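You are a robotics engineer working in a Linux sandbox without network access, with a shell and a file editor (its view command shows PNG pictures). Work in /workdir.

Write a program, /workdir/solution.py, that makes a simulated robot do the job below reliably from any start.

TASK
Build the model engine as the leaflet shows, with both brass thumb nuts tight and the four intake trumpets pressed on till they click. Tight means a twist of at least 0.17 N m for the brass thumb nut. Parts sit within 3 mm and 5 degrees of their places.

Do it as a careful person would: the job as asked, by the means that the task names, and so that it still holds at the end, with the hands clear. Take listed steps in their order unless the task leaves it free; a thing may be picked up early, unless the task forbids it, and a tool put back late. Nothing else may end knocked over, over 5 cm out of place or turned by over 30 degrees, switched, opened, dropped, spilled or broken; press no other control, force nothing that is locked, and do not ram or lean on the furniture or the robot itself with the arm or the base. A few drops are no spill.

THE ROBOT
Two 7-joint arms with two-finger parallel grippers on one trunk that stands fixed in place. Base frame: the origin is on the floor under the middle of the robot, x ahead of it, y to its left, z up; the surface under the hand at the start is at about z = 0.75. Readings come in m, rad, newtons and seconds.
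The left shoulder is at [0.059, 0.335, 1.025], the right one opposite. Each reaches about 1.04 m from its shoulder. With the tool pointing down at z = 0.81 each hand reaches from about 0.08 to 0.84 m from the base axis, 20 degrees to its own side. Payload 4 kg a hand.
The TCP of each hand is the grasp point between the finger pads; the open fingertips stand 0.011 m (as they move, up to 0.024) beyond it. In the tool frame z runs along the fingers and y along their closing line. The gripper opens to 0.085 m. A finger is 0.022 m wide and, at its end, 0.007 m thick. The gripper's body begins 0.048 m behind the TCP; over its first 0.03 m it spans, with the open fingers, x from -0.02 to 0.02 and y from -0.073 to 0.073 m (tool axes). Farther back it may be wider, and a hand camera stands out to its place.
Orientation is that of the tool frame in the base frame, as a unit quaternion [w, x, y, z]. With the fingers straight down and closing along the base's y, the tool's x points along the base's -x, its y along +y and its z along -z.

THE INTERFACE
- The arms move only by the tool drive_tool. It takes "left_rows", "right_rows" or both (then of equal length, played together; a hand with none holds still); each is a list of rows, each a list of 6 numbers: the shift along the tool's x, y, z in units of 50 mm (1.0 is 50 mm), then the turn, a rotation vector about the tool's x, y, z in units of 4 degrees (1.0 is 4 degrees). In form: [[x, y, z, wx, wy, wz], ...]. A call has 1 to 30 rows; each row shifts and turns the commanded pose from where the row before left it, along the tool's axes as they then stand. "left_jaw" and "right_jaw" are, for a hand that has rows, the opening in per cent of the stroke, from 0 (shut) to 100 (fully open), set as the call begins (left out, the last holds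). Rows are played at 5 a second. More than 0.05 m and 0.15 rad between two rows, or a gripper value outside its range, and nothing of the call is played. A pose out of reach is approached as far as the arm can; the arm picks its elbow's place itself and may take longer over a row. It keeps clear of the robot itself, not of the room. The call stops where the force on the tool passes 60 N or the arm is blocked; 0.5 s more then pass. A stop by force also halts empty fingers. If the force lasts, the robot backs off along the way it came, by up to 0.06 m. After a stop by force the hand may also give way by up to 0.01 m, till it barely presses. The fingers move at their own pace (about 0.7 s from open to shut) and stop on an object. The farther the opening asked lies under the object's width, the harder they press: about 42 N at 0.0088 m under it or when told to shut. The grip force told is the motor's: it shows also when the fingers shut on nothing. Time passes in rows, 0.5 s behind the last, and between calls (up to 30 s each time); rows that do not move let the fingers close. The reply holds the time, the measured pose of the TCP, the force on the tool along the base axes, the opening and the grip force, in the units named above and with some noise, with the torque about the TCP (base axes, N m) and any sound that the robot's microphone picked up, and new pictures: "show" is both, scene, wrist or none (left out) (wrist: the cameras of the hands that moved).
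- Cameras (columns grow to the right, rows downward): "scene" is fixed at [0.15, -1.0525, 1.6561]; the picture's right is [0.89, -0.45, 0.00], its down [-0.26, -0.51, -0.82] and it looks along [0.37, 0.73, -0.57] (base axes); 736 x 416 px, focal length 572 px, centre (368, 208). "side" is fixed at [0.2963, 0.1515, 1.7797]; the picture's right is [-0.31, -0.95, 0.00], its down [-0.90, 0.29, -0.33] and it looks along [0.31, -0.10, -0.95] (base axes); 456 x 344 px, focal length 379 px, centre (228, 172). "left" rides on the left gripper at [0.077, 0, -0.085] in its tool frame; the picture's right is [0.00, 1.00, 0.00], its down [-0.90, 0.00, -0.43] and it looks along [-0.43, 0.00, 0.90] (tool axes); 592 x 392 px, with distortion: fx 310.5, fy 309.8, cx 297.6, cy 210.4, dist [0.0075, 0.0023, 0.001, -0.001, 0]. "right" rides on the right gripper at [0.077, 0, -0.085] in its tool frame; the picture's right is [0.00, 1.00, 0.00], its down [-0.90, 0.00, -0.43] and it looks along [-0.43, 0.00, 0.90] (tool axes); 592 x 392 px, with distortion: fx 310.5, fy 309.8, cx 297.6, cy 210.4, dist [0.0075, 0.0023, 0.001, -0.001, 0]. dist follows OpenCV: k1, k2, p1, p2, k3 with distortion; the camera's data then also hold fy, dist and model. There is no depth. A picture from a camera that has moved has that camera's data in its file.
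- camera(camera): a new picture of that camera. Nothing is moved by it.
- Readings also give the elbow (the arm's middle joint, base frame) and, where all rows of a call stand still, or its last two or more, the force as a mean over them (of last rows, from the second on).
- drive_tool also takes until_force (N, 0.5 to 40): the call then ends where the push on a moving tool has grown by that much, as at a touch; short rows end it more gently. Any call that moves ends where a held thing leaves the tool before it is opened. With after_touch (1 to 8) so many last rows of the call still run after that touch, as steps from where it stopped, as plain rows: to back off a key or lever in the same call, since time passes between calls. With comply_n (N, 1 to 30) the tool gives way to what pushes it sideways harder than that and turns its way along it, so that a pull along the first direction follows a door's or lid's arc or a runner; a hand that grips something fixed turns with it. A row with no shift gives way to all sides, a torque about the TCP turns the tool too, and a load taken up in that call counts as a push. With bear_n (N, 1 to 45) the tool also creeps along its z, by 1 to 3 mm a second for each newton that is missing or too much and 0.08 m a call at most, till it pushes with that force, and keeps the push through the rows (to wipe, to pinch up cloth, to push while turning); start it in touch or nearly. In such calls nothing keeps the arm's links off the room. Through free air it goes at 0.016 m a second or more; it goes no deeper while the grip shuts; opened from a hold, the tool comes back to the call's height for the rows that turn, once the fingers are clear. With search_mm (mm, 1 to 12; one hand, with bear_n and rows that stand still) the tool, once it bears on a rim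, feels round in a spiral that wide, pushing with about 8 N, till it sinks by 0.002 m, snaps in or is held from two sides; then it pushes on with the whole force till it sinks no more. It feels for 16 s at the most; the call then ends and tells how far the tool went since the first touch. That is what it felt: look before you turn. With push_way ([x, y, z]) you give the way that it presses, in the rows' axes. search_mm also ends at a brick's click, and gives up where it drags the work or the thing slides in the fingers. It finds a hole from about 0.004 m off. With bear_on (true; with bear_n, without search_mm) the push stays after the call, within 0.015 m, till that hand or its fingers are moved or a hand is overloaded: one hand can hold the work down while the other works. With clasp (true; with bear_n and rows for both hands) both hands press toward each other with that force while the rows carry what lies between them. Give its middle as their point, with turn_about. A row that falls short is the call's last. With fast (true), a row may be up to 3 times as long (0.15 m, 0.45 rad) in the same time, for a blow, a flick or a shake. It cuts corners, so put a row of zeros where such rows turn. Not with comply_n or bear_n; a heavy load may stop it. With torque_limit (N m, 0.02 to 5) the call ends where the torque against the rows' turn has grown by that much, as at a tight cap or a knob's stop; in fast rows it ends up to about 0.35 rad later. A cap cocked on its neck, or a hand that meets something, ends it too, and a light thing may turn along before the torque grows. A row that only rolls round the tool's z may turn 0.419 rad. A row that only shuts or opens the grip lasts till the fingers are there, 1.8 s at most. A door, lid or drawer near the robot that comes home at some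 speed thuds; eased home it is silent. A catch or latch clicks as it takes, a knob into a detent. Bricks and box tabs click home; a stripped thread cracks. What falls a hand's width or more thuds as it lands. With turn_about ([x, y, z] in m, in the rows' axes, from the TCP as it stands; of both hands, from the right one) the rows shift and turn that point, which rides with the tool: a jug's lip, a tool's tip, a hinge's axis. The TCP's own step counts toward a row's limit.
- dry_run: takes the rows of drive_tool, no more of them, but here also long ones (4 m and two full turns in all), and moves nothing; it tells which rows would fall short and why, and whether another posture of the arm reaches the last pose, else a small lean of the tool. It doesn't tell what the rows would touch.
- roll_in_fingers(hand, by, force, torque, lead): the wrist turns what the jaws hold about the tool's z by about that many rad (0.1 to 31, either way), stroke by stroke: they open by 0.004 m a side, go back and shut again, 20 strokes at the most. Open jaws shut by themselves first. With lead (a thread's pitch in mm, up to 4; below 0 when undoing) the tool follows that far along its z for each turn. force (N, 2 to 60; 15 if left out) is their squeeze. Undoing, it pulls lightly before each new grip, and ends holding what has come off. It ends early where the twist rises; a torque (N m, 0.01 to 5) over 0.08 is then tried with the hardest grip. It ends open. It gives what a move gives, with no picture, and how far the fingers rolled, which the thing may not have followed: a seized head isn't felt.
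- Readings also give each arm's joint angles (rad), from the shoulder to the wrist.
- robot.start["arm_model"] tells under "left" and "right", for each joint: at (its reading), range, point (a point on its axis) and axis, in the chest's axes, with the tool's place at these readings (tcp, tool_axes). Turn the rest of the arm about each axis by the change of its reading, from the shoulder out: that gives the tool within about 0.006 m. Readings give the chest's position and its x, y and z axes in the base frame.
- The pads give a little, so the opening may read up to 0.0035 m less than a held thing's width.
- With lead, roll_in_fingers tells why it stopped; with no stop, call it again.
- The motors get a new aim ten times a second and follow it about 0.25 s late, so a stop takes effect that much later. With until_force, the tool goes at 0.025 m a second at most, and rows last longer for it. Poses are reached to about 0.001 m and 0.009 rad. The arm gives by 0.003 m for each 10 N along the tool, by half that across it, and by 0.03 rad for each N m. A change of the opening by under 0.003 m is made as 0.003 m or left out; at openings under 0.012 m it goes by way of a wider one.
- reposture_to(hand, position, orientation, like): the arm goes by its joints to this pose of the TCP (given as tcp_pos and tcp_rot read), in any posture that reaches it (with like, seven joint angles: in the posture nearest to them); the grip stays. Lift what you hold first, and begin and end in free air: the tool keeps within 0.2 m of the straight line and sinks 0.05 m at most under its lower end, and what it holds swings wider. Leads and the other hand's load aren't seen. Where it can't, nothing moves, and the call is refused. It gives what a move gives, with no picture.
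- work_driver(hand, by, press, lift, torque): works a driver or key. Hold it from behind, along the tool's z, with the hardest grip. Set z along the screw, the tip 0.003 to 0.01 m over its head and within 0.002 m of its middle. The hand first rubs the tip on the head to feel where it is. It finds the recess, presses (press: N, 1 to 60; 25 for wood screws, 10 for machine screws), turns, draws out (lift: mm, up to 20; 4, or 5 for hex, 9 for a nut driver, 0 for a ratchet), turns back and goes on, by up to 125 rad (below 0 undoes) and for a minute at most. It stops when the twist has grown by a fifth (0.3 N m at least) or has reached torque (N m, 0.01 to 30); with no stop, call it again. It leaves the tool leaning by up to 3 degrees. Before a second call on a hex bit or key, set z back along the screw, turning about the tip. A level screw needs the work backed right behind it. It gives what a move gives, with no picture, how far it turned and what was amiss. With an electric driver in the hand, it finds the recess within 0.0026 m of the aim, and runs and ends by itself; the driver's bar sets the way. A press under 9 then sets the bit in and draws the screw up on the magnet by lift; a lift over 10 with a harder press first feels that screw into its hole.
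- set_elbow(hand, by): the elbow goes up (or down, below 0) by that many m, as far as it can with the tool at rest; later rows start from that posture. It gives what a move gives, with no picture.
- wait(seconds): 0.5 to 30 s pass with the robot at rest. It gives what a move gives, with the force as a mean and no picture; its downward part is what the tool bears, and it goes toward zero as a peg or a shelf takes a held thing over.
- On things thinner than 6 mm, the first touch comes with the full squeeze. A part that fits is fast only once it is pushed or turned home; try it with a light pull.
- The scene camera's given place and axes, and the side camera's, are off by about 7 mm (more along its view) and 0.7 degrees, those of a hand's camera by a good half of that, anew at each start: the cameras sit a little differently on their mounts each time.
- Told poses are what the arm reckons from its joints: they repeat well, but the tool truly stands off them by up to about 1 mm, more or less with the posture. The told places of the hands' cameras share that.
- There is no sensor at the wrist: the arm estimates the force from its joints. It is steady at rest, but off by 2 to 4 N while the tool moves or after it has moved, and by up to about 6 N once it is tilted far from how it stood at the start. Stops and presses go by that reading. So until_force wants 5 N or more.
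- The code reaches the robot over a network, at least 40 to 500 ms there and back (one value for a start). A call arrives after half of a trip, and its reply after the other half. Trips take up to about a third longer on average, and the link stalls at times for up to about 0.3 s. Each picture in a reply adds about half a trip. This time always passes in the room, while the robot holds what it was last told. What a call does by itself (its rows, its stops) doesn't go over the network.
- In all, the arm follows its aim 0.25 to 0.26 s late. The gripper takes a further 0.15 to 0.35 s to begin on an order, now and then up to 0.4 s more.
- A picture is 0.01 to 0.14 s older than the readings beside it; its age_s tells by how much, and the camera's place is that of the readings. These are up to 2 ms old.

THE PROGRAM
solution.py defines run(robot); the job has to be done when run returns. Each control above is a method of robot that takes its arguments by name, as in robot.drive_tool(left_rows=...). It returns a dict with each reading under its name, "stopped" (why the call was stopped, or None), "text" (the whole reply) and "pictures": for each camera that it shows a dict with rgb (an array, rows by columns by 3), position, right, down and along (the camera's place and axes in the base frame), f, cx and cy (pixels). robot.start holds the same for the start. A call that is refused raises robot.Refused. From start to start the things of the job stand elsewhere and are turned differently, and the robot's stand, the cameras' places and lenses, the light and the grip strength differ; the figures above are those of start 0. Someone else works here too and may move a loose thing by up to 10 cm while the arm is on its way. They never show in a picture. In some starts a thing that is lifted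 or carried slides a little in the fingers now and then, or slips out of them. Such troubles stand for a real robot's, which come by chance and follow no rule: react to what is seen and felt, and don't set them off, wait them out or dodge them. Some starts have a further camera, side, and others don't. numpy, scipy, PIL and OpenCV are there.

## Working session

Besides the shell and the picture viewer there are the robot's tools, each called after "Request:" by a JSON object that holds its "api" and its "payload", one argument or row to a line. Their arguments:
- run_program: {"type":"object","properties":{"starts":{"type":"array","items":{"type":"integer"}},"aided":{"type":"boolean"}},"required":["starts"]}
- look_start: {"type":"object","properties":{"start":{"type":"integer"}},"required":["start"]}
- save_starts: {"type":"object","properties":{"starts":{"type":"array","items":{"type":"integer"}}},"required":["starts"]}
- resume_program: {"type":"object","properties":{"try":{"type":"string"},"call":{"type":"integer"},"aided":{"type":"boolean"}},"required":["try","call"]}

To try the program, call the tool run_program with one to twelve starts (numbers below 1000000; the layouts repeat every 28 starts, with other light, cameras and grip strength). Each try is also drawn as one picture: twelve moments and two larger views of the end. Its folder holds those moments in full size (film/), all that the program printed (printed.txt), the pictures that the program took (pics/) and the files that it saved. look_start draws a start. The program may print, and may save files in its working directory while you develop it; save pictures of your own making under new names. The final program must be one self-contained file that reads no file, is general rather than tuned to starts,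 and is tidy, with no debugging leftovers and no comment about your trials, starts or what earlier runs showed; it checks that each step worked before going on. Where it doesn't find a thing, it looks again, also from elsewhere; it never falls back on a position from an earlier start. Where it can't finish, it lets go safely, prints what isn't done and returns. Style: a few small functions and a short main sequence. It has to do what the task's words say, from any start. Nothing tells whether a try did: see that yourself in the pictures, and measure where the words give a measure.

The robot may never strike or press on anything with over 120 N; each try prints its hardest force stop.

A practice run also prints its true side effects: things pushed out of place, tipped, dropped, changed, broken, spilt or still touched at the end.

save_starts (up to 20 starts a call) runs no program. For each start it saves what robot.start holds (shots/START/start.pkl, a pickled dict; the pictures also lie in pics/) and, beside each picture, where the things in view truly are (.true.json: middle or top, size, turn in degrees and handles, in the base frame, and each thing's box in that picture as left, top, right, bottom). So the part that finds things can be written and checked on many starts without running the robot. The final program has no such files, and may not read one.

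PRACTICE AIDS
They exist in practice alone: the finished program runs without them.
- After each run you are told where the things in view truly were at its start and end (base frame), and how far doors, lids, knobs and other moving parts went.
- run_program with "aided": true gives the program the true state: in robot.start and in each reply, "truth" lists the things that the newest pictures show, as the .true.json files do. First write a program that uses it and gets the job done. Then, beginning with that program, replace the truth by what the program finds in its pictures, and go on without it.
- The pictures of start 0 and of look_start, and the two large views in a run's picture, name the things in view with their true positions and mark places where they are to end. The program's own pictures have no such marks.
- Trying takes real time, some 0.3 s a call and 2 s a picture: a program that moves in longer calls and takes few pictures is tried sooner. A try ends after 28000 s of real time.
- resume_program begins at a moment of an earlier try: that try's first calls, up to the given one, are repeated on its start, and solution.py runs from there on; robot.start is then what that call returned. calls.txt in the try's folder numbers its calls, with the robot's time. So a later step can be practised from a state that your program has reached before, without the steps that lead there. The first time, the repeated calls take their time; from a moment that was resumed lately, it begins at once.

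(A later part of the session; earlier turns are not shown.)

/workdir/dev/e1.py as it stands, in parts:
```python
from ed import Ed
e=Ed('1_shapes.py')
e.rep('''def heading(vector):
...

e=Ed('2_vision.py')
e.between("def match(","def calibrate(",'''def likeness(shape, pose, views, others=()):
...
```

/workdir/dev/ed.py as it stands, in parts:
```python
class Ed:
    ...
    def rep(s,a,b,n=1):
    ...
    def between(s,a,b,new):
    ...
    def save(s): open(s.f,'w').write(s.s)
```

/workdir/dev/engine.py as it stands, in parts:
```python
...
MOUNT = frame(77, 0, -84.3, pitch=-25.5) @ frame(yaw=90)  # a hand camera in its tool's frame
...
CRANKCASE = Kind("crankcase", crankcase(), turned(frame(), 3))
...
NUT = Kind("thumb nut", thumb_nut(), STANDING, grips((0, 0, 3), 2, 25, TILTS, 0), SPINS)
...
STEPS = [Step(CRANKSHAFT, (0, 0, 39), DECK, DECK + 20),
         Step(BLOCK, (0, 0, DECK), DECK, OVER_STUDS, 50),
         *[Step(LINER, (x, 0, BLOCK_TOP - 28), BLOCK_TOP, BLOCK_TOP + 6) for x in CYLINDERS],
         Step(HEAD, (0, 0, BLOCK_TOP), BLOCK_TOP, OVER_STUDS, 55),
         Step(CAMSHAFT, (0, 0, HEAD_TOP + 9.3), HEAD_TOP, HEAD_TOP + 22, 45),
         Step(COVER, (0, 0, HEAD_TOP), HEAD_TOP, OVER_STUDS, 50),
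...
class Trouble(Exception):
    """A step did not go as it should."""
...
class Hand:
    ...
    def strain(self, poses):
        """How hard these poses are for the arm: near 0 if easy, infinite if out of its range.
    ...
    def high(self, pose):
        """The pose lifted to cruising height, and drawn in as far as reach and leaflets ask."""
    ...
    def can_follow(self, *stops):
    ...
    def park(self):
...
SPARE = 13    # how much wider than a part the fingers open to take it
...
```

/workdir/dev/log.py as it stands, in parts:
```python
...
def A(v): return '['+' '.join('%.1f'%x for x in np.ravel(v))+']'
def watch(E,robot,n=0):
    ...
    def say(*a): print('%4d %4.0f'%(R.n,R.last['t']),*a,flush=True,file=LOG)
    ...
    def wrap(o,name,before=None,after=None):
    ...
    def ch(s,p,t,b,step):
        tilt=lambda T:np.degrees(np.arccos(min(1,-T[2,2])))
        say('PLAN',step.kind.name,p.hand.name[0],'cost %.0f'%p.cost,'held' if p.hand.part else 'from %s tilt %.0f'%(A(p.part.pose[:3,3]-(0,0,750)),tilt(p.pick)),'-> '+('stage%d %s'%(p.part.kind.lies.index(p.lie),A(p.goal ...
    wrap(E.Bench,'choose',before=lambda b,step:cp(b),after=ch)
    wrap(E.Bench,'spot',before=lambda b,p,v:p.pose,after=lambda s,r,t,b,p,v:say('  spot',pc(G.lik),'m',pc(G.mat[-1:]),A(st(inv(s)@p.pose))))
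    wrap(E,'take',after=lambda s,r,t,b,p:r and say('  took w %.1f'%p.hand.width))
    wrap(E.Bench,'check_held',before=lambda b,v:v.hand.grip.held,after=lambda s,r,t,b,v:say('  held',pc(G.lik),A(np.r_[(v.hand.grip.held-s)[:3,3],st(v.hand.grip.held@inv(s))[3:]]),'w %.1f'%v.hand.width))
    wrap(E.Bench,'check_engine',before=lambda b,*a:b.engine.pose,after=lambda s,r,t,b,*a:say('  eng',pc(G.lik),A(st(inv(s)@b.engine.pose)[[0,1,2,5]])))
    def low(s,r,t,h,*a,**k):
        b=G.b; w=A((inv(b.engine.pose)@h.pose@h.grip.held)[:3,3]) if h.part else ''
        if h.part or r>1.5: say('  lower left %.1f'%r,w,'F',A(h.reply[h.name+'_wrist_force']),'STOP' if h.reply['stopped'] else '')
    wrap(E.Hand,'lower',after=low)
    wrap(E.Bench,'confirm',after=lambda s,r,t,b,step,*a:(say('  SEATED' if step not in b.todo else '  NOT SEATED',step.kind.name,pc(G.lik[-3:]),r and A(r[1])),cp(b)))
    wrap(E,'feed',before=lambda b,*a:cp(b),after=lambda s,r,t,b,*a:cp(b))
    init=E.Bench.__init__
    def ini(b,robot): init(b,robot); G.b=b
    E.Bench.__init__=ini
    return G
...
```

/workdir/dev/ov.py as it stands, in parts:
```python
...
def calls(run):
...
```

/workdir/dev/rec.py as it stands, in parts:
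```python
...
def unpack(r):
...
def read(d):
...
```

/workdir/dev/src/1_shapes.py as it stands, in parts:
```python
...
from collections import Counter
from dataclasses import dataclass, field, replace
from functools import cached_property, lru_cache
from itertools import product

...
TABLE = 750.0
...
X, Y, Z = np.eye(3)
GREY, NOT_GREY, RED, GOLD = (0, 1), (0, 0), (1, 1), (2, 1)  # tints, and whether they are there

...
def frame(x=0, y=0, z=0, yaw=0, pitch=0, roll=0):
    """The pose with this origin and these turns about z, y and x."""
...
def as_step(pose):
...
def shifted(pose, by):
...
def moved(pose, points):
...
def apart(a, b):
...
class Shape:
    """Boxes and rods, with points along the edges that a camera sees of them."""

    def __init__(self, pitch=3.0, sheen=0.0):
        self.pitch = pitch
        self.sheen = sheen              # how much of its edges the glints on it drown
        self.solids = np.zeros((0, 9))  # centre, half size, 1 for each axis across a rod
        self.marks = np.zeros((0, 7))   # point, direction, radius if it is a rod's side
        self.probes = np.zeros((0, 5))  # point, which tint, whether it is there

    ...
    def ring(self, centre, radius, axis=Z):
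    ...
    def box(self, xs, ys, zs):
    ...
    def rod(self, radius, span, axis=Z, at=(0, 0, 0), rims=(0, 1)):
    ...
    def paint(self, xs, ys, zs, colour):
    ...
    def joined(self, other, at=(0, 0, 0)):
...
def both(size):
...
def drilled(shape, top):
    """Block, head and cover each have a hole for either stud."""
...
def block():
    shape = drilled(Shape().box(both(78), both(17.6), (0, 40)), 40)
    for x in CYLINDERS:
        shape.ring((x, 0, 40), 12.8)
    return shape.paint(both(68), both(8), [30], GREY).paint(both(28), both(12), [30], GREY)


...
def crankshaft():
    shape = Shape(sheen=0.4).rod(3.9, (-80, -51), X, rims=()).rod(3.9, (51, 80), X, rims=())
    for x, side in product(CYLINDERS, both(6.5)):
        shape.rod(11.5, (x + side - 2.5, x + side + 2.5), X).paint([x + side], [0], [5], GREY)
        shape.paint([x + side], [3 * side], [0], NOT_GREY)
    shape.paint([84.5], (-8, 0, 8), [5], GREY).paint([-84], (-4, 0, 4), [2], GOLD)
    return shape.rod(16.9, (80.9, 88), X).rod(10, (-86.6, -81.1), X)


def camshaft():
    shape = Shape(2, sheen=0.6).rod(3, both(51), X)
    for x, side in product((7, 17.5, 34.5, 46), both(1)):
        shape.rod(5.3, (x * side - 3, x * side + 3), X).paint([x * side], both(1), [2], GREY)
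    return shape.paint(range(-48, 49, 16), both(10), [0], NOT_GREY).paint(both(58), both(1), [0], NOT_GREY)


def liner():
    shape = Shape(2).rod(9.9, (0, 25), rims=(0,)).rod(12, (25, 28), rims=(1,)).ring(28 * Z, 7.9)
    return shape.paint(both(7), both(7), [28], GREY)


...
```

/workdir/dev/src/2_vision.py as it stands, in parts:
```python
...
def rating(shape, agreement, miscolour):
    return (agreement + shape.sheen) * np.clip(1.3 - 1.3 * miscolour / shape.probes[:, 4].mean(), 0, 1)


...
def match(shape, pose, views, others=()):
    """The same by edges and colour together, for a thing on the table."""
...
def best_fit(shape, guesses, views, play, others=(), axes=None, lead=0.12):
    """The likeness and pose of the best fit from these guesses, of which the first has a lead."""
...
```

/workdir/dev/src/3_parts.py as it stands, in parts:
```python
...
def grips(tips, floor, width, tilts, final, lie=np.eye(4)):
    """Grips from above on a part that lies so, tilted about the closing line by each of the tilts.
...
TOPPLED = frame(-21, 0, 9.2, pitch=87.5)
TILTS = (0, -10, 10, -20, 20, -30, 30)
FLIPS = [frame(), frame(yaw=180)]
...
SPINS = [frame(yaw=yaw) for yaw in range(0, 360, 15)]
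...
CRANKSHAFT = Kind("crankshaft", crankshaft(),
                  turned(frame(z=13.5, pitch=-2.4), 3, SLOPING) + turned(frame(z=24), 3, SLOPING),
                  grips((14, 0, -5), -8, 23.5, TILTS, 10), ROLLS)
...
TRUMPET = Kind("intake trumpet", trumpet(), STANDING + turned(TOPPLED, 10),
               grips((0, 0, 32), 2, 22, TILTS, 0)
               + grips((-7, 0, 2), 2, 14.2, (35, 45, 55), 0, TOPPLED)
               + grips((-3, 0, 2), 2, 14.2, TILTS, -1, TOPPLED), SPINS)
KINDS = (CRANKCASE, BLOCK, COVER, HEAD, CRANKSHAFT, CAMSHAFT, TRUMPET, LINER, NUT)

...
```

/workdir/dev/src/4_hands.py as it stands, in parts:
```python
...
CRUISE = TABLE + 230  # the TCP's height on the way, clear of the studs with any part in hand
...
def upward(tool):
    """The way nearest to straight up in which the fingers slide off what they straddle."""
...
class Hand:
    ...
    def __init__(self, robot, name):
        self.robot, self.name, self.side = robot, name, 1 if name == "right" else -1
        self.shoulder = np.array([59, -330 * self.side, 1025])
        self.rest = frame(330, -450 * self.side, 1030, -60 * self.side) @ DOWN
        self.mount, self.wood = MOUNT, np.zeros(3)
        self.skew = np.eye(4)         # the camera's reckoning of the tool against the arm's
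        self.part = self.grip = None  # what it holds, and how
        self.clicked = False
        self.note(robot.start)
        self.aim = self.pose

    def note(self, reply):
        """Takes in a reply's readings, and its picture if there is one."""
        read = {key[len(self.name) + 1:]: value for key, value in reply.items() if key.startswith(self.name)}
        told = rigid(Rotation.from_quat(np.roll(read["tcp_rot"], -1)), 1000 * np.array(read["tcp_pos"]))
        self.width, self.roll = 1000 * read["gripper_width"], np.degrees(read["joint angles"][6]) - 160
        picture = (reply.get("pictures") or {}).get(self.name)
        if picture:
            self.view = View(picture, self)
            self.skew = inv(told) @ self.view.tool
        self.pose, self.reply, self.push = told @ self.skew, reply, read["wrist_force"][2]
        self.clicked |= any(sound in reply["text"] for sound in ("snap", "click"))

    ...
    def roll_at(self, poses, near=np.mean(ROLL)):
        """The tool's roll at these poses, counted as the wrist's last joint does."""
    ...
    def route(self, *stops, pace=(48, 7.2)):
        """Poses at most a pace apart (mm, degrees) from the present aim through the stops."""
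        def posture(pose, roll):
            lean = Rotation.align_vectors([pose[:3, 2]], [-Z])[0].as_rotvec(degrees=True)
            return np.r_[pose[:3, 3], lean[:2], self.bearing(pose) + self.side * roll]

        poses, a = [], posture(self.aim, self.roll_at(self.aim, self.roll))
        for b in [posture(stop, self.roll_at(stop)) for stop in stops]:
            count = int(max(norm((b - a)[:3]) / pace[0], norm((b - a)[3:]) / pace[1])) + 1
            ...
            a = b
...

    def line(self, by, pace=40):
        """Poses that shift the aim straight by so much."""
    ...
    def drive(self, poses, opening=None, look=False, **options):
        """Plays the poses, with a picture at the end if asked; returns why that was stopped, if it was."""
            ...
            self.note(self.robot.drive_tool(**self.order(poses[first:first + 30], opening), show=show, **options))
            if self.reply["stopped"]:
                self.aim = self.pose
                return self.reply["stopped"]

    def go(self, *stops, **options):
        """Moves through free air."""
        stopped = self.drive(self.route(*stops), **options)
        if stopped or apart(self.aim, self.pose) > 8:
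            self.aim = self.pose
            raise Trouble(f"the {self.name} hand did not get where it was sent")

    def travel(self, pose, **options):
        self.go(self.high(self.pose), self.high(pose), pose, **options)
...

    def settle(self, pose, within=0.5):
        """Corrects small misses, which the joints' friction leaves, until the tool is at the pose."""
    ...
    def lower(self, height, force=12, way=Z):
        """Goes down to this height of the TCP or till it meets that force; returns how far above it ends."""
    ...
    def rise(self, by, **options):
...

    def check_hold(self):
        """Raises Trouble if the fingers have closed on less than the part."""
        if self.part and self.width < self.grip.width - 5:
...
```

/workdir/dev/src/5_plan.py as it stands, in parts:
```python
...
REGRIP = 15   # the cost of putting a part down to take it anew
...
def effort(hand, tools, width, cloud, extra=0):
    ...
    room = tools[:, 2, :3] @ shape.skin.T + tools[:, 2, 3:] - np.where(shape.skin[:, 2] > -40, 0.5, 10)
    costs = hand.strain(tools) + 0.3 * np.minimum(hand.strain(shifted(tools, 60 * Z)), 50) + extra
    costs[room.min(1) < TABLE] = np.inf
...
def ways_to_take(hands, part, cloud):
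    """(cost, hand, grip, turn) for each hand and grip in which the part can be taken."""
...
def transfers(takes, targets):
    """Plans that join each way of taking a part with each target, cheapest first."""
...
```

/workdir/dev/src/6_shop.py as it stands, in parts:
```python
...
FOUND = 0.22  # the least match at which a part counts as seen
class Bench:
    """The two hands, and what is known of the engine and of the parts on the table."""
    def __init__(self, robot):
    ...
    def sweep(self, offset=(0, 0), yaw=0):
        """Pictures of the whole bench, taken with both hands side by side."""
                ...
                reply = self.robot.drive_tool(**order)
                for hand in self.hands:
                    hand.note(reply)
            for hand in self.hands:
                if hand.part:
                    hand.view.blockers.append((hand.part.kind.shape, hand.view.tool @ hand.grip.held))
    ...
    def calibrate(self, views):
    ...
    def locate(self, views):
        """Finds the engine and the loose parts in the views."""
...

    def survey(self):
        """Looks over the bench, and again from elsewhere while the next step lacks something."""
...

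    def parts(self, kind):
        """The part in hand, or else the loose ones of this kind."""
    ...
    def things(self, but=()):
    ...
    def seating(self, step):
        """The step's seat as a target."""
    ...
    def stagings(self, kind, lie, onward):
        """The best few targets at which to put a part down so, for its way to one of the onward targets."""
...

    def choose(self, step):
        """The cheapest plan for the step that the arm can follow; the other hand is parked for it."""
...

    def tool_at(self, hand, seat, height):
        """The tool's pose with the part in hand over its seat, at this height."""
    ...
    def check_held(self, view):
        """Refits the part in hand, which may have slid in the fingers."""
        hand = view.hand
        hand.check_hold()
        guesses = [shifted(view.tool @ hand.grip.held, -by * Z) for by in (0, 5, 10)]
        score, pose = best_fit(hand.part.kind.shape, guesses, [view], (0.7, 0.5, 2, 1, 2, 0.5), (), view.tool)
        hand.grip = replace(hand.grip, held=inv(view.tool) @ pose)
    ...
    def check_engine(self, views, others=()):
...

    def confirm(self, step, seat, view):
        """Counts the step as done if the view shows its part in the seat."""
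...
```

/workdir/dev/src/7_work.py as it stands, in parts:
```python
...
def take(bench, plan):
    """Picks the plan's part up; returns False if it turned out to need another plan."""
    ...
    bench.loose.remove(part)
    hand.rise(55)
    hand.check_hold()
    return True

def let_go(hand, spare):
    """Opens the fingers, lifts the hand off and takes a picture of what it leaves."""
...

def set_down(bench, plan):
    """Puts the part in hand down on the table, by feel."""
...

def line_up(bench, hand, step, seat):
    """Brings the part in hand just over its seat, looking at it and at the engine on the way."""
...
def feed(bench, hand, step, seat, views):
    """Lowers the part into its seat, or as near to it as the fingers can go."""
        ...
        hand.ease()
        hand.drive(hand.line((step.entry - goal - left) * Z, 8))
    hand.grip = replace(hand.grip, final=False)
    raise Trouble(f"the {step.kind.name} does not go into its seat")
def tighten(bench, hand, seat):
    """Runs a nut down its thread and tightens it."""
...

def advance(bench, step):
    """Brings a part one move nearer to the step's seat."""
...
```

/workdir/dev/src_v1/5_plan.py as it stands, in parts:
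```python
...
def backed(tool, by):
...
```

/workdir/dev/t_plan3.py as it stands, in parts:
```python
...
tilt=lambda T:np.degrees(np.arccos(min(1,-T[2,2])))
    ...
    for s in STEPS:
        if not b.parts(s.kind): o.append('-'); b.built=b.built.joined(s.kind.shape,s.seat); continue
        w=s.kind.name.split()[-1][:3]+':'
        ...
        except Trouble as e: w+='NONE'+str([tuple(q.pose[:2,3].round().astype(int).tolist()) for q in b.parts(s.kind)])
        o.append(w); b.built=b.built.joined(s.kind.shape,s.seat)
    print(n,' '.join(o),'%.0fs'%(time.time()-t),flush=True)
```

```bash
cd /workdir/dev; python - <<'EOF'
from ed import Ed
e=Ed('1_shapes.py')
e.rep("from itertools import product","from itertools import product, takewhile")
e.rep("GREY, NOT_GREY, RED, GOLD = (0, 1), (0, 0), (1, 1), (2, 1)  # tints, and whether they are there",
      "GREY, RED, GOLD, NOT_GREY, NOT_GOLD = (0, 1), (1, 1), (2, 1), (0, 0), (2, 0)  # tints, and if they are there")
e.rep('''        self.sheen = sheen              # how much of its edges the glints on it drown
''','''        self.bonus = bonus              # added to its edges' score: above 0 if glints drown them
''').rep("def __init__(self, pitch=3.0, sheen=0.0):","def __init__(self, pitch=3.0, bonus=0.0):").rep("Shape(sheen=0.4)","Shape(bonus=0.4)").rep("Shape(2, sheen=0.6)","Shape(2, bonus=0.6)")
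e.rep('''    shape = Shape(2).rod(9.9, (0, 25), rims=(0,)).rod(12, (25, 28), rims=(1,)).ring(28 * Z, 7.9)
    return shape.paint(both(7), both(7), [28], GREY)''','''    shape = Shape(2, bonus=-0.14).rod(9.9, (0, 25), rims=(0,)).rod(12, (25, 28), rims=(1,)).ring(28 * Z, 7.9)
    return shape.paint(both(7), both(7), [28], NOT_GOLD).paint(both(14), both(14), [28], NOT_GREY)''')
e.rep('''    shape = drilled(Shape().box(both(78), both(17.6), (0, 40)), 40)
''','''    shape = drilled(Shape().box(both(78), both(17.6), (0, 40)), 40)
''')
e.save()
e=Ed('2_vision.py')
e.rep("(agreement + shape.sheen) * np.clip(1.3 - 1.3 * miscolour / shape.probes[:, 4].mean(), 0, 1)","(agreement + shape.bonus) * np.clip(1.3 - 1.3 * miscolour / max(shape.probes[:, 4].mean(), 0.5), 0, 1)")
e.save()
e=Ed('3_parts.py')
e.rep('''               + grips((-3, 0, 2), 2, 14.2, TILTS, -1, TOPPLED), SPINS)''','''               + grips((-3, 0, 2), 2, 14.2, TILTS, -1, TOPPLED)
               + grips((0, 0, 2), 2, 42, (20, -20, 30, -30), -1, frame(yaw=90) @ TOPPLED), SPINS)''')
e.save()
e=Ed('5_plan.py')
e.rep("0.3 * np.minimum(hand.strain(shifted(tools, 60 * Z)), 50)","0.3 * np.minimum(hand.strain(shifted(tools, 55 * Z)), 70)")
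e.save()
e=Ed('6_shop.py')
e.between('    def choose(self, step):','    def tool_at(','''    def hemmed_in(self, part):
        """Whether the engine, as it grows, will stand in the way of the hand that takes this part."""
        grown, cloud = self.built, self.cloud([part])
        for step in takewhile(lambda step: step.kind is not part.kind, self.todo):
            grown = grown.joined(step.kind.shape, step.seat)
        now, later = (min((way[0] for way in ways_to_take(self.hands, part, points)), default=0)
                      for points in (cloud, np.r_[cloud, moved(self.engine.pose, grown.skin)]))
        return later > now + 8

    def plans(self, parts):
        """Plans, cheapest first, that bring one of these parts of a kind nearer to its seat."""
        step = next(step for step in self.todo if step.kind is parts[0].kind)
        takes, targets, is_due = self.takes(parts), [self.seating(step)], step is self.todo[0]
        for count, lie in enumerate(step.kind.lies[:2 if step.kind is TRUMPET else 1]):
            if not is_due or all(plan.cost > (REGRIP + 6) * count + 18 for plan in transfers(takes, targets)):
                targets += self.stagings(step.kind, lie, targets)
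        return transfers(takes, targets if is_due else targets[1:])

    def choose(self, step):
        """The cheapest plan that the arm can follow; the other hand is parked for it.
        Parts that the engine would hem in are moved away before it grows."""
        groups = [self.parts(step.kind)]
        if step.kind is CRANKSHAFT and not any(hand.part for hand in self.hands):
            groups[:0] = [[part] for part in self.loose if apart(part.pose, self.engine.pose) < 170 and self.hemmed_in(part)]
        for plan in (plan for parts in groups if parts for plan in self.plans(parts)[:20]):
            hand = plan.hand
            self.hands[hand is self.hands[0]].park()
            fetch = [] if hand.part else [hand.high(plan.pick), backed(plan.pick, 55), plan.pick, hand.high(plan.pick)]
            if hand.can_follow(hand.high(hand.pose), *fetch, hand.high(plan.place), plan.place):
                return plan
        raise Trouble(f"no {step.kind.name} is in sight and within reach")

    def spot(self, part, view):
        """Refits a part on the table to a close view, and returns how much that changed its pose."""
        shape, before, others = part.kind.shape, part.pose, self.things([part])
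        level = before @ inv(part.lie.pose)
        guesses = [level @ flip @ part.lie.pose for flip in FLIPS[:1 + (part.lie.pose is TOPPLED)]]
        pose = best_fit(shape, guesses, [view], part.lie.play, others, level, 0)[1]
        if match(shape, pose, [view], others) < FOUND:
            raise Trouble(f"the {part.kind.name} is not where it was")
        part.pose = shifted(pose, max(0, TABLE - moved(pose, shape.skin)[:, 2].min()) * Z)
        return norm(as_step(inv(before) @ part.pose))

''')
e.save()
EOF
python build.py; export OMP_NUM_THREADS=1; (python t_plan3.py 3 9 11 13 23 > /tmp/p1.txt &  sleep 2; python t_plan3.py 4 12 17 19 27 > /tmp/p2.txt; wait); sort -n /tmp/p1.txt /tmp/p2.txt
```

```text
3 cra:l20(0,0)>r8 blo:l20(0,0)>l21(0,0)>l20(0,0)>l21(0,0)>l20(0,0)> lin:l23(0,0)>l23(10,10)>l23(0,0)>l23(0,0)>l23(0,0)> lin:l23(10,10)>l23(10,10)>l23(10,10)>l23(10,10)>l23(10,10)> lin:l23(0,0)>l23(10,10)>l23(10,10)>l23(10,10)>l23(10,10)> lin:l24(0,0)>l23(10,10)>l23(10,10)>l23(10,10)>l23(10,10)> hea:r22(0,0)>r23(0,0)>r22(0,0)>l22(10,10)>l22(10,10)> cam:l22(0,0)>l21(0,0)>l22(0,0)>l21(0,0)>l22(0,0)> cov:l26(0,0)>l22(0,0)>l22(0,0)>l22(0,0)>l22(0,0)> nut:l22(0,0)>l23(0,0)>l22(0,0)>l23(0,0)>l22(0,0)> nut:r23(0,0)>l22(0,0)>l23(0,0)>l22(0,0)>l23(0,0)> tru:r21(10,10)>l20(0,0)>l20(0,0)>l20(0,0)>l20(0,0)> tru:l27(45,43)>l22(0,0)>l22(0,0)>l22(0,0)>l22(0,0)> tru:r31(35,52)>l22(0,0)>l22(0,0)>l22(0,0)>l22(0,0)> tru:r45(0,0)>l27(45,43)>l22(0,0)>l22(0,0)>l22(0,0)> 97s
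4 cra:r8 blo:l20(0,0)>l20(0,0)>l19(0,0)>l19(0,0)>l19(0,0)> lin:l23(0,0)>l23(0,0)>l23(0,0)>l23(0,0)>l23(0,0)> lin:l23(0,0)>l23(0,0)>l23(0,0)>l23(0,0)>l23(0,0)> lin:l24(10,10)>l23(0,0)>l23(0,0)>l23(0,0)>l23(0,0)> lin:l24(10,10)>l23(0,0)>l23(0,0)>l23(0,0)>l23(0,0)> hea:r22(0,0)>r21(0,0)>r22(0,0)>r21(0,0)>r22(0,0)> cam:r23(10,10)>r22(0,0)>r21(0,0)>r22(0,0)>r21(0,0)> cov:l23(0,0)>l23(0,0)>l22(0,0)>l22(0,0)>l22(0,0)> nut:r23(0,0)>r22(0,0)>l22(0,0)>l23(0,0)>r22(0,0)> nut:r24(20,20)>r22(0,0)>l22(0,0)>l23(0,0)>r22(0,0)> tru:r25(45,43)>r20(0,0)>l20(0,0)>l20(0,0)>l20(0,0)> tru:r27(45,43)>l22(0,0)>l22(0,0)>l22(0,0)>l22(0,0)> tru:l35(55,33)>l22(0,0)>l22(0,0)>l22(0,0)>l22(0,0)> tru:r45(0,0)>l27(45,43)>l22(0,0)>l22(0,0)>l22(0,0)> 90s
9 cra:l25(10,10)>l8 blo:l20(0,0)>l20(0,0)>l20(0,0)>l20(0,0)>l20(0,0)> lin:l23(0,0)>l23(0,0)>l23(0,0)>l23(0,0)>l23(0,0)> lin:l23(0,0)>l23(0,0)>l23(0,0)>l23(0,0)>l23(0,0)> lin:l23(0,0)>l23(0,0)>l23(0,0)>l23(0,0)>l23(0,0)> lin:l23(10,10)>l23(10,10)>l23(10,10)>l23(10,10)>l23(10,10)> hea:r22(0,0)>r22(10,10)>l22(0,0)>l22(0,0)>l21(0,0)> cam:l22(10,10)>l22(0,0)>l21(0,0)>l21(0,0)>l22(0,0)> cov:l22(0,0)>l22(0,0)>l22(0,0)>l22(0,0)>l22(0,0)> nut:r23(0,0)>l22(0,0)>l22(0,0)>l22(0,0)>l22(0,0)> nut:r24(10,10)>l22(0,0)>l22(0,0)>l22(0,0)>l22(0,0)> tru:r29(35,52)>l20(0,0)>l20(0,0)>l20(0,0)>l20(0,0)> tru:l32(35,52)>l22(0,0)>l22(0,0)>l22(0,0)>l22(0,0)> tru:l33(35,52)>l22(0,0)>l22(0,0)>l22(0,0)>l22(0,0)> tru:l46(30,0)>l27(45,42)>l22(10,10)>l22(0,0)>l22(0,0)> 87s
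11 cra:r28(30,30)>l7 blo:l20(0,0)>l21(10,10)>l20(10,10)>l21(10,10)>l20(10,10)> lin:l23(10,10)>l23(0,0)>l23(0,0)>l23(10,10)>l23(10,10)> lin:l23(10,10)>l23(10,10)>l23(0,0)>l23(0,0)>l23(0,0)> lin:l24(0,0)>l23(0,0)>l23(0,0)>l23(0,0)>l23(0,0)> lin:l25(20,20)>l23(0,0)>l23(0,0)>l23(0,0)>l23(0,0)> hea:r22(0,0)>l22(0,0)>l22(0,0)>l22(0,0)>l22(0,0)> cam:l22(0,0)>l21(0,0)>l21(0,0)>l21(0,0)>l21(0,0)> cov:l22(0,0)>l22(0,0)>l22(0,0)>l22(0,0)>l22(0,0)> nut:l22(0,0)>l23(0,0)>l22(0,0)>l23(0,0)>l22(0,0)> nut:l23(0,0)>l23(0,0)>l22(0,0)>l23(0,0)>l22(0,0)> tru:l25(35,52)>l20(0,0)>l20(0,0)>l20(0,0)>l20(0,0)> tru:l28(35,52)>l22(0,0)>l22(0,0)>l22(0,0)>l22(0,0)> tru:r32(35,52)>l22(0,0)>l22(0,0)>l22(0,0)>l22(0,0)> tru:r46(25,10)>l27(45,43)>l22(0,0)>l22(0,0)>l22(0,0)> 94s
12 cra:r8 blo:l20(0,0)>l20(0,0)>l20(0,0)>l20(0,0)>l20(0,0)> lin:l23(0,0)>l23(0,0)>l23(0,0)>l23(0,0)>l23(0,0)> lin:l23(10,10)>l23(0,0)>l23(0,0)>l23(0,0)>l23(0,0)> lin:l24(0,0)>l23(0,0)>l23(0,0)>l23(0,0)>l23(0,0)> lin:l25(20,20)>l23(0,0)>l23(0,0)>l23(0,0)>l23(0,0)> hea:r21(0,0)>r22(0,0)>l22(0,0)>l21(0,0)>l22(0,0)> cam:r22(10,10)>r22(0,0)>r22(0,0)>r22(0,0)>r22(0,0)> cov:l23(0,0)>l22(0,0)>l22(0,0)>l22(0,0)>l22(0,0)> nut:r23(0,0)>l22(0,0)>l22(0,0)>l22(0,0)>l22(0,0)> nut:r24(10,10)>l22(0,0)>l22(0,0)>l22(0,0)>l22(0,0)> tru:r25(35,52)>r20(0,0)>l20(0,0)>l20(0,0)>l20(0,0)> tru:l29(45,42)>l22(0,0)>l22(0,0)>l22(0,0)>l22(0,0)> tru:l29(35,52)>l22(0,0)>l22(0,0)>l22(0,0)>l22(0,0)> tru:l33(55,33)>l22(0,0)>l22(0,0)>l22(0,0)>l22(0,0)> 92s
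13 cra:r25(20,20)>r9 blo:l20(0,0)>r21(0,0)>r21(0,0)>r21(0,0)>r21(0,0)> lin:r23(10,10)>r23(10,10)>r23(0,0)>r23(0,0)>r23(0,0)> lin:r23(0,0)>r23(0,0)>r23(10,10)>r23(10,10)>r23(0,0)> lin:r24(10,10)>r23(0,0)>r23(10,10)>r23(10,10)>r23(0,0)> lin:l24(10,10)>l23(0,0)>r23(0,0)>r23(0,0)>r23(10,10)> hea:r23(10,10)>l22(0,0)>l23(0,0)>l22(0,0)>l23(0,0)> cam:r22(0,0)>r21(0,0)>r22(0,0)>r21(0,0)>r22(0,0)> cov:l29(10,0)>r23(0,0)>r22(0,0)>r23(0,0)>r22(0,0)> nut:r23(0,0)>r22(0,0)>r22(0,0)>r22(0,0)>r22(0,0)> nut:r22(10,10)>r22(0,0)>r22(0,0)>r22(0,0)>r22(0,0)> tru:r25(45,43)>r20(0,0)>r20(0,0)>r20(0,0)>r20(0,0)> tru:r27(45,43)>r22(0,0)>r22(0,0)>r22(0,0)>r22(0,0)> tru:r29(35,52)>r22(0,0)>r22(0,0)>r22(0,0)>r22(0,0)> tru:r44(0,0)>r27(45,42)>r22(10,10)>r22(0,0)>r22(0,0)> 87s
17 cra:l10 blo:l21(0,0)>l20(0,0)>l20(0,0)>l20(0,0)>l20(0,0)> lin:l23(0,0)>l23(0,0)>l23(0,0)>l23(0,0)>l23(0,0)> lin:l23(0,0)>l23(0,0)>l23(0,0)>l23(0,0)>l23(0,0)> lin:l24(0,0)>l23(0,0)>l23(0,0)>l23(0,0)>l23(0,0)> lin:l24(10,10)>l23(0,0)>l23(0,0)>l23(0,0)>l23(0,0)> hea:r22(0,0)>r22(0,0)>l22(0,0)>l22(0,0)>l22(0,0)> cam:l30(30,30)>l22(0,0)>l22(0,0)>l22(0,0)>l22(0,0)> cov:l25(20,20)>l23(10,10)>l23(10,10)>l23(0,0)>l23(0,0)> nut:r23(0,0)>l23(0,0)>l23(0,0)>l23(0,0)>l23(0,0)> nut:r24(20,20)>l23(0,0)>l23(0,0)>l23(0,0)>l23(0,0)> tru:r42(0,0)>l25(45,43)>l20(0,0)>l20(0,0)>l20(0,0)> tru:r45(0,0)>l27(45,43)>l22(0,0)>l22(0,0)>l22(0,0)> tru:r45(10,5)>l27(45,43)>l22(0,0)>l22(0,0)>l22(0,0)> tru:r47(40,5)>l27(45,43)>l22(0,0)>l22(0,0)>l22(0,0)> 67s
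19 cra:l12(20,0) blo:l20(0,0)>l20(0,0)>l20(0,0)>l20(0,0)>l20(0,0)> lin:l23(0,0)>l23(0,0)>l23(0,0)>l23(0,0)>l23(0,0)> lin:l23(10,10)>l23(10,10)>l23(10,10)>l23(10,10)>l23(10,10)> lin:l23(0,0)>l23(0,0)>l23(0,0)>l23(0,0)>l23(0,0)> lin:l23(0,0)>l23(0,0)>l23(0,0)>l23(0,0)>l23(0,0)> hea:r22(0,0)>l22(0,0)>l22(0,0)>l21(0,0)>l22(0,0)> cam:l22(10,0)>l21(0,0)>l21(0,0)>l21(0,0)>l21(0,0)> cov:l23(0,0)>l22(0,0)>l22(0,0)>l22(0,0)>l22(0,0)> nut:r23(0,0)>l22(0,0)>l22(0,0)>l22(0,0)>l22(0,0)> nut:r23(10,10)>l22(0,0)>l22(0,0)>l22(0,0)>l22(0,0)> tru:r25(45,43)>r20(0,0)>l20(0,0)>l20(0,0)>l20(0,0)> tru:r45(0,0)>l27(45,43)>l22(0,0)>l22(0,0)>l22(0,0)> tru:r46(15,0)>l27(45,42)>l22(0,0)>l22(0,0)>l22(0,0)> tru:r46(10,10)>r27(45,42)>l22(0,0)>l22(0,0)>l22(0,0)> 98s
23 cra:l9 blo:l20(0,0)>l21(0,0)>l20(0,0)>l21(0,0)>l20(0,0)> lin:l23(0,0)>l23(0,0)>l23(0,0)>l23(0,0)>l23(0,0)> lin:l23(0,0)>l23(0,0)>l23(0,0)>l23(0,0)>l23(0,0)> lin:l24(10,10)>l23(0,0)>l23(0,0)>l23(0,0)>l23(0,0)> lin:l26(20,20)>l23(0,0)>l23(0,0)>l23(0,0)>l23(0,0)> hea:r22(0,0)>r22(0,0)>r22(0,0)>l22(0,0)>l22(0,0)> cam:l22(10,0)>l22(0,0)>l22(0,0)>l22(0,0)>l22(0,0)> cov:l23(0,0)>l23(0,0)>l22(0,0)>l22(0,0)>l23(0,0)> nut:r23(0,0)>r22(0,0)>r22(0,0)>r22(0,0)>r22(0,0)> nut:r23(0,0)>r22(0,0)>r22(0,0)>r22(0,0)>r22(0,0)> tru:r25(35,52)>r20(0,0)>l20(0,0)>l20(0,0)>l20(0,0)> tru:l29(45,43)>r22(0,0)>l22(0,0)>l22(0,0)>r22(0,0)> tru:r46(10,10)>r27(45,42)>r23(0,0)>l23(0,0)>l23(0,0)> tru:r47(30,0)>r27(45,42)>r23(0,0)>l23(0,0)>l23(0,0)> 132s
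27 cra:l8 blo:l20(0,0)>l19(0,0)>l19(0,0)>l19(0,0)>l19(0,0)> lin:l23(0,0)>l23(0,0)>l23(0,0)>l23(0,0)>l23(0,0)> lin:l23(0,0)>l23(0,0)>l23(0,0)>l23(0,0)>l23(0,0)> lin:l23(0,0)>l23(0,0)>l23(0,0)>l23(0,0)>l23(0,0)> lin:l23(0,0)>l23(0,0)>l23(0,0)>l23(0,0)>l23(0,0)> hea:r22(0,0)>r22(0,0)>r22(0,0)>r22(0,0)>r22(0,0)> cam:r22(10,10)>l21(0,0)>l21(0,0)>l21(0,0)>l21(0,0)> cov:l24(10,10)>l22(0,0)>l22(0,0)>l22(0,0)>l22(0,0)> nut:r23(10,10)>l22(0,0)>l22(0,0)>l22(0,0)>l22(0,0)> nut:r24(10,10)>l22(0,0)>l22(0,0)>l22(0,0)>l22(0,0)> tru:r42(5,5)>l24(45,43)>l20(0,0)>l20(0,0)>l20(0,0)> tru:r45(10,10)>r27(45,42)>r22(10,10)>r22(0,0)>l22(0,0)> tru:r45(10,5)>l27(45,43)>l22(0,0)>l22(0,0)>l22(0,0)> tru:r46(20,5)>l27(45,43)>l22(0,0)>l22(0,0)>l22(0,0)> 96s
```

```bash
cd /workdir/dev; python - <<'EOF'
from ed import Ed
e=Ed('/workdir/dev/t_plan3.py')
e.rep("        o.append(w); b.built","        b.todo.remove(s); o.append(w); b.built").rep("o.append('-'); b.built","b.todo.remove(s); o.append('-'); b.built").save()
e=Ed('1_shapes.py')
e.rep("from dataclasses","from contextlib import suppress\nfrom dataclasses").save()
e=Ed('4_hands.py')
e.rep('''        self.note(robot.start)
        self.aim = self.pose
''','''        self.note(robot.start)
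        self.aim, self.first_joints = self.pose, self.joints
''')
e.rep('''        self.width, self.roll = 1000 * read["gripper_width"], np.degrees(read["joint angles"][6]) - 160
''','''        self.width, self.joints = 1000 * read["gripper_width"], list(read["joint angles"])
''')
e.rep("self.roll_at(self.aim, self.roll))","self.roll_at(self.aim, np.degrees(self.joints[6]) - 160))")
e.rep('''            if self.reply["stopped"]:
                self.aim = self.pose
                return self.reply["stopped"]
''','''            if self.reply["stopped"] or "out of reach" in self.reply["text"]:
                self.aim = self.pose
            if self.part and self.width < self.grip.width - 5:
                name, self.part = self.part.kind.name, None
                raise Trouble(f"the {name} slipped out of the fingers")
            if self.reply["stopped"]:
                return self.reply["stopped"]
''')
e.between("    def go(self","    def travel(",'''    def go(self, *stops, **options):
        """Moves through free air."""
        if self.drive(self.route(*stops), **options) or apart(stops[-1], self.pose) > 8:
            raise Trouble(f"the {self.name} hand did not get where it was sent")

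''')
e.rep('''    def settle(self''','''    def withdraw(self):
        """Lifts the hand clear from wherever it is, and turns its wrist back if that has turned over."""
        self.aim = self.pose
        if self.pose[2, 3] < CRUISE - 50:
            self.rise(CRUISE - 40 - self.pose[2, 3])
        self.drive(self.route(self.high(self.pose)))
        if abs(self.joints[4]) > 2 or self.joints[5] < 0:
            turn = np.roll(Rotation.from_matrix(self.rest[:3, :3]).as_quat(), 1)
            self.note(self.robot.reposture_to(hand=self.name, position=list(self.rest[:3, 3] / 1000),
                                              orientation=list(turn), like=self.first_joints))
            self.aim = self.pose

    def settle(self''')
e.between("\n    def check_hold(self):",None,"")
e.save()
e=Ed('6_shop.py')
e.rep('''                for hand in self.hands:
                    hand.note(reply)
''','''                for hand in self.hands:
                    hand.note(reply)
''')
e.rep('''            for hand in self.hands:
                if hand.part:
                    hand.view.blockers''','''            for hand in self.hands:
                hand.aim = hand.pose
                if hand.part:
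                    hand.view.blockers''')
e.between("    def survey(self):","    def parts(",'''    def survey(self, sweeps=1):
        """Looks over the bench so many times, and more often while the next step lacks something."""
        views = []
        for count, (offset, yaw) in enumerate((((0, 0), 0), ((-70, 110), 30), ((-70, -110), 30)), 1):
            for hand in self.hands:
                hand.withdraw()
            views += self.sweep(offset, yaw)
            if self.hands[0].mount is MOUNT:
                self.calibrate(views)
            if count >= sweeps:
                self.locate(views)
                if self.engine and self.parts(self.todo[0].kind):
                    return
        raise Trouble(f"the {(self.todo[0].kind if self.engine else CRANKCASE).name} is nowhere in sight")

''')
e.rep('no {step.kind.name} is in sight and within reach','the {step.kind.name} is out of reach')
e.rep("        hand.check_hold()\n","")
e.rep("score, pose = best_fit(hand.part.kind.shape, guesses, [view], (0.7, 0.5, 2, 1, 2, 0.5), (), view.tool)","pose = best_fit(hand.part.kind.shape, guesses, [view], (0.7, 0.5, 2, 1, 2, 0.5), (), view.tool)[1]")
e.between("    def confirm(",None,'''    def is_seated(self, step, seat, view):
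        """Whether the view shows the step's part in its seat."""
        shape = step.kind.shape
        self.check_engine([view], [(shape, self.engine.pose @ seat)])
        guesses = [self.engine.pose @ shifted(seat, up * Z) for up in (0, 5, 10)]
        others = [(self.built, shifted(self.engine.pose, -2 * Z))]
        score, pose = best_fit(shape, guesses, [view], (1, 1, 6, 1, 2, 1), others, self.engine.pose)
        return score > 0.15 and (abs(as_step(inv(self.engine.pose @ seat) @ pose)) < (3, 3, 3, 9, 5, 5)).all()

    def count_done(self, step):
        self.built = self.built.joined(step.kind.shape, step.seat)
        self.todo.remove(step)
''')
e.save()
e=Ed('7_work.py')
e.rep("    hand.rise(55)\n    hand.check_hold()\n","    hand.rise(55)\n")
e.between("def set_down(","def line_up(",'''def set_down(bench, hand, goal, lie):
    """Puts the part in hand down on the table, by feel."""
    part = hand.part
    hand.travel(shifted(goal, 35 * Z) @ inv(hand.grip.held), look=True)
    bench.check_held(hand.view)
    tool = goal @ inv(hand.grip.held)
    hand.settle(shifted(tool, 25 * Z), 1.5)
    if hand.lower(tool[2, 3] - 2, 6) > 10:
        raise Trouble(f"the {part.kind.name} met something as it was put down")
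    part.lie, part.pose = lie, goal
    bench.loose.append(part)
    let_go(hand, SPARE)


''')
e.rep("        hand.check_hold()\n","")
e.rep('''        hand.drive(hand.line((step.entry - goal - left) * Z, 8))
''','''        if hand.drive(hand.line((step.entry - goal - left) * Z, 8), until_force=12) and step.kind is TRUMPET:
            return
''')
e.between("def advance(",None,'''def confirm(bench, hand, step, seat):
    """Counts the step as done once a picture shows its part in the seat; till then it is pushed home."""
    above = hand.aim
    for turn in (0, 15, -15):
        if turn:
            hand.go(above, opening=0)
            hand.lower(above[2, 3] - 70, 20, upward(above))
            hand.go(above, above @ frame(yaw=turn), opening=60, look=True)
        if bench.is_seated(step, seat, hand.view):
            return bench.count_done(step)
    raise Trouble(f"the {step.kind.name} is not in its seat")


def advance(bench, step):
    """Brings a part one move nearer to its seat."""
    plan = bench.choose(step)
    hand, seat = plan.hand, inv(bench.engine.pose) @ plan.goal
    if not hand.part and not take(bench, plan):
        return
    if plan.lie:
        return set_down(bench, hand, plan.goal, plan.lie)
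    feed(bench, hand, step, seat, line_up(bench, hand, step, seat))
    if step.kind is NUT:
        tighten(bench, hand, seat)
    let_go(hand, 8)
    confirm(bench, hand, step, seat)


def complete(bench, step):
    """Works at a step till it is done, with a fresh look after each trouble; returns whether it is."""
    troubles = 0
    for _ in range(16):
        try:
            if not bench.engine or not bench.parts(step.kind):
                bench.survey(min(1 + troubles // 2, 3))
            advance(bench, step)
        except (Trouble, bench.robot.Refused) as trouble:
            print(f"Trouble: {trouble}")
            bench.engine, troubles = None, troubles + 1
        if step not in bench.todo or troubles > 5:
            break
    return step not in bench.todo


def clear_away(bench):
    """Puts back what a hand still holds, and takes both hands off the work."""
    for hand in sorted(bench.hands, key=lambda hand: hand.part is not None):
        with suppress(Trouble, bench.robot.Refused):
            hand.withdraw()
            if hand.part:
                set_down(bench, hand, hand.part.pose, hand.part.lie)
            hand.park()


def run(robot):
    bench = Bench(robot)
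    for step in STEPS:
        if not complete(bench, step):
            break
    clear_away(bench)
    print("Not done: " + ", ".join(step.kind.name for step in bench.todo) if bench.todo else "The engine is built.")
''')
e.save()
e=Ed('/workdir/dev/log.py')
e.between("    wrap(E.Bench,'confirm'","    wrap(E,'feed'",'''    bf=E.best_fit
    def bf2(*a,**k): G.bf=bf(*a,**k); return G.bf
    E.best_fit=bf2
    wrap(E.Bench,'is_seated',after=lambda s,r,t,b,step,seat,v:say('  SEATED' if r else '  NOT SEATED',step.kind.name,pc(G.lik[-3:]),A(st(inv(b.engine.pose@seat)@G.bf[1]))))
''')
e.rep("say('PLAN',step.kind.name,","say('PLAN',p.part.kind.name,")
e.rep("'tilt %.0f'%tilt(p.place),'%.1fs'%t)","'tilt %.0f'%tilt(p.place),'%.1fs'%t,'J56',A(np.degrees(p.hand.joints[4:6])))")
e.save()
EOF
grep -n "check_hold" src/*.py; python build.py; export OMP_NUM_THREADS=1; (python t_plan3.py 3 9 11 13 23 > /tmp/p1.txt &  sleep 2; python t_plan3.py 4 12 17 19 27 > /tmp/p2.txt; wait); sort -n /tmp/p1.txt /tmp/p2.txt
```

```text
3 cra:l20(0,0)>r8 blo:l3 lin:l6 lin:l6 lin:l6 lin:r6 hea:r5 cam:l4 cov:l9 nut:l6 nut:r6 tru:r7 tru:l25(45,43)>l3 tru:r28(35,52)>l3 tru:r43(0,0)>r25(45,43)>r4 15s
4 cra:r8 blo:l3 lin:l6 lin:l6 lin:l7 lin:l7 hea:r5 cam:r6 cov:l5 nut:r23(0,0)>l6 nut:r24(20,20)>r5 tru:r25(45,43)>l3 tru:r25(45,43)>r3 tru:l33(55,33)>l3 tru:r43(0,0)>r26(45,42)>r4 10s
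9 cra:l25(10,10)>l8 blo:l2 lin:l6 lin:l6 lin:l6 lin:l6 hea:r6 cam:l5 cov:l5 nut:r23(0,0)>l5 nut:r8 tru:r29(35,52)>l3 tru:l29(35,52)>l3 tru:l31(35,52)>l3 tru:r44(20,20)>r25(45,43)>r4 11s
11 cra:r28(30,30)>l7 blo:l3 lin:l6 lin:l6 lin:l6 lin:l7 hea:r7 cam:l4 cov:l5 nut:l6 nut:l6 tru:l25(35,52)>l3 tru:l26(35,52)>l3 tru:r30(35,52)>l3 tru:r45(25,10)>l26(45,43)>l4 16s
12 cra:r8 blo:l3 lin:l6 lin:l6 lin:l7 lin:l7 hea:r4 cam:r5 cov:l6 nut:r23(0,0)>l5 nut:r10(0,0) tru:r25(35,52)>r3 tru:l26(45,42)>l3 tru:l27(35,52)>l3 tru:l32(55,33)>l4 12s
13 cra:r25(20,20)>r9 blo:r3 lin:r6 lin:r6 lin:r6 lin:r7 hea:r6 cam:r4 cov:l15(22,20) nut:r5 nut:r6 tru:r25(45,43)>r3 tru:r25(45,43)>r3 tru:r27(35,52)>r3 tru:r43(0,0)>r26(45,42)>r4 15s
17 cra:l10 blo:l3 lin:l6 lin:l7 lin:r7 lin:l7 hea:l6 cam:l30(30,30)>l5 cov:l7 nut:r23(0,0)>l6 nut:r26(20,20)>r7 tru:r42(0,0)>l25(45,43)>l3 tru:r43(0,0)>l25(45,43)>l3 tru:r44(10,5)>l26(45,43)>l4 tru:r47(45,0)>r28(45,42)>r6 17s
19 cra:l12(20,0) blo:l3 lin:l6 lin:l6 lin:r6 lin:l7 hea:r5 cam:l5 cov:l6 nut:r23(0,0)>l5 nut:r7 tru:r25(45,43)>r3 tru:r43(0,0)>r25(45,43)>l3 tru:r43(15,0)>r25(45,42)>r3 tru:r44(10,10)>r25(45,43)>r4 19s
23 cra:l9 blo:l3 lin:l6 lin:l6 lin:l6 lin:l9 hea:r5 cam:l5 cov:l6 nut:l6 nut:r6 tru:r25(35,52)>l3 tru:l27(45,43)>l3 tru:r44(10,10)>r25(45,42)>l3 tru:r46(30,0)>r26(45,42)>l4 14s
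27 cra:l8 blo:l2 lin:l6 lin:l6 lin:l6 lin:l6 hea:r5 cam:r5 cov:l8 nut:r10 nut:r24(10,10)>r5 tru:r42(5,5)>l24(45,43)>l3 tru:r43(10,10)>r25(45,42)>r4 tru:r43(15,0)>r25(45,43)>l3 tru:r44(20,5)>r25(45,43)>r4 19s
```

```bash
cd /workdir/dev; grep -v "eng \|held " ../runs/015_start3/printed.txt | head -20 | cut -c1-160; python - <<'EOF'
from ov import *
d,C=calls('015_start3')
ims=[]
for n in sorted(C)[:24]:
    r=unpack(C[n][3])
    print(n,C[n][1],[k for k in r['pictures']],np.array(r.get('right_tcp_pos',[0]))*1000,r.get('right_gripper_width'),r.get('right_wrist_force'))
for t in C[8][3]['truth']+C[11][3].get('truth',[]):
    if 'rest' in t['name'] or 'crankshaft' in t['name']: print({k:v for k,v in t.items() if k!='box'})
EOF
```

```text
   8   15 LOCATE 38s engine [595.2 70.6 -90.1] {'block': 1, 'cover': 1, ' head': 1, 'shaft': 2, 'umpet': 4, 'liner': 4, 'b nut': 2}
  10   48 PLAN crankshaft r cost 10 from [740.9 -37.9 23.5] tilt 20 -> seat tilt 0 0.2s
  11   53   spot 60/60 m 68 [-0.9 1.8 -0.2 0.0 1.0 1.6]
  16   60   took w 23.6
  19   69   lower left 1.9 [-0.4 1.7 65.7] F [1.6 1.1 -1.0] 
  23   73   lower left 3.5 [1.6 1.1 52.5] F [1.4 -2.0 4.9] 
  31   82   lower left 5.5 [-0.6 1.4 54.6] F [-0.4 -3.9 3.7] 
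  32   83   lower left 3.9 [-0.4 2.6 53.0] F [-1.4 -5.9 10.0] 
  40   92   lower left 4.9 [0.1 2.4 53.9] F [-0.6 -3.0 3.2] 
  46  100   lower left 3.4 [0.6 0.1 52.5] F [-0.1 -0.4 1.0] 
  54  108   lower left 7.6 [-1.2 2.3 56.7] F [-0.4 -6.3 5.3] 
  55  109   lower left 4.1 [-0.7 3.4 53.1] F [-0.2 -6.2 10.8] 
  63  118   lower left 2.9 [1.7 1.2 52.0] F [-1.2 -1.7 2.1] 
  65  121    !! feed the crankshaft does not go into its seat [] [68.4]
Trouble: the crankshaft does not go into its seat
  74  140 LOCATE 25s engine [595.2 71.3 -90.0] {'block': 1, 'cover': 1, ' head': 1, 'shaft': 1, 'umpet': 4, 'liner': 4, 'b nut': 2}
  79  176   lower left 5.3 [151.0 -234.3 16.5] F [-1.6 1.3 -1.9] STOP
  83  183 PLAN crankshaft l cost 8 from [360.0 -80.0 13.5] tilt 10 -> seat tilt 0 0.1s
  84  187   spot 32/32 m 60 [1.9 1.1 3.7 0.0 0.4 0.5]
  90  195   took w 23.6
0 start ['right', 'left'] [ 430.1 -163.  1077.3] 0.0852 [0.0, 0.0, 0.0]
1 drive_tool [] [ 430.1 -163.2 1077.3] 0.0852 [0.1, -0.1, 0.2]
2 drive_tool [] [ 430.1 -163.2 1077.3] 0.0852 [0.1, -0.1, 0.1]
3 drive_tool ['right', 'left'] [ 429.4 -101.1  975.3] 0.0852 [0.8, 0.6, -1.6]
4 drive_tool ['right', 'left'] [ 428.7 -361.   975.6] 0.0168 [0.7, 0.4, -1.0]
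5 drive_tool ['right', 'left'] [ 559.5 -361.2  974.6] 0.0848 [0.3, 0.9, -1.5]
6 drive_tool ['right', 'left'] [ 679.3 -361.   975.4] 0.0468 [0.4, 1.0, -0.7]
7 drive_tool ['right', 'left'] [ 679.2 -100.8  975.7] 0.0848 [0.1, 2.3, -1.9]
8 drive_tool ['right', 'left'] [ 559.4 -101.4  975.4] 0.0164 [0.3, 0.6, -1.9]
9 drive_tool [] [ 559.4 -101.4  975.3] 0.0164 [-0.5, 0.3, -2.5]
10 dry_run [] [0] None None
11 drive_tool ['right'] [713.7 -51.9 843. ] 0.0364 [0.9, 1.1, -1.8]
12 drive_tool [] [723.4 -51.7 824.3] 0.0364 [1.2, 0.5, -0.9]
13 drive_tool [] [735.7 -52.6 789.3] 0.0364 [0.6, 0.6, -1.4]
14 drive_tool [] [734.4 -52.8 790.9] 0.0364 [0.6, 0.4, -1.0]
15 drive_tool [] [734.5 -52.6 790.9] 0.0236 [-0.1, 0.9, -1.3]
16 drive_tool [] [715.6 -51.2 842. ] 0.0236 [1.4, 0.9, -3.1]
17 drive_tool ['right'] [594.4  54.5 936.7] 0.0236 [1.1, 0.9, -2.7]
18 drive_tool [] [594.5  57.4 937.5] 0.0236 [-0.5, 0.5, -3.2]
19 drive_tool [] [596.5  57.7 836.3] 0.0236 [1.6, 1.1, -1.0]
20 drive_tool ['right'] [595.7  57.8 835.4] 0.0236 [0.8, 1.3, -2.2]
21 drive_tool [] [595.4  56.5 835. ] 0.0236 [0.7, 0.3, -0.7]
22 drive_tool [] [595.   56.7 833.9] 0.0236 [0.5, 1.0, -0.3]
23 drive_tool [] [596.1  54.8 822.9] 0.0236 [1.4, -2.0, 4.9]
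{'name': 'crankshaft', 'centre': [0.742, -0.039, 0.773], 'size': [0.177, 0.033, 0.033], 'yaw': -94.0, 'tilt': 4, 'foot_top_z': [0.75, 0.796]}
{'name': 'crankshaft', 'centre': [0.742, -0.039, 0.773], 'size': [0.177, 0.033, 0.033], 'yaw': -94.0, 'tilt': 4, 'foot_top_z': [0.75, 0.796]}
```

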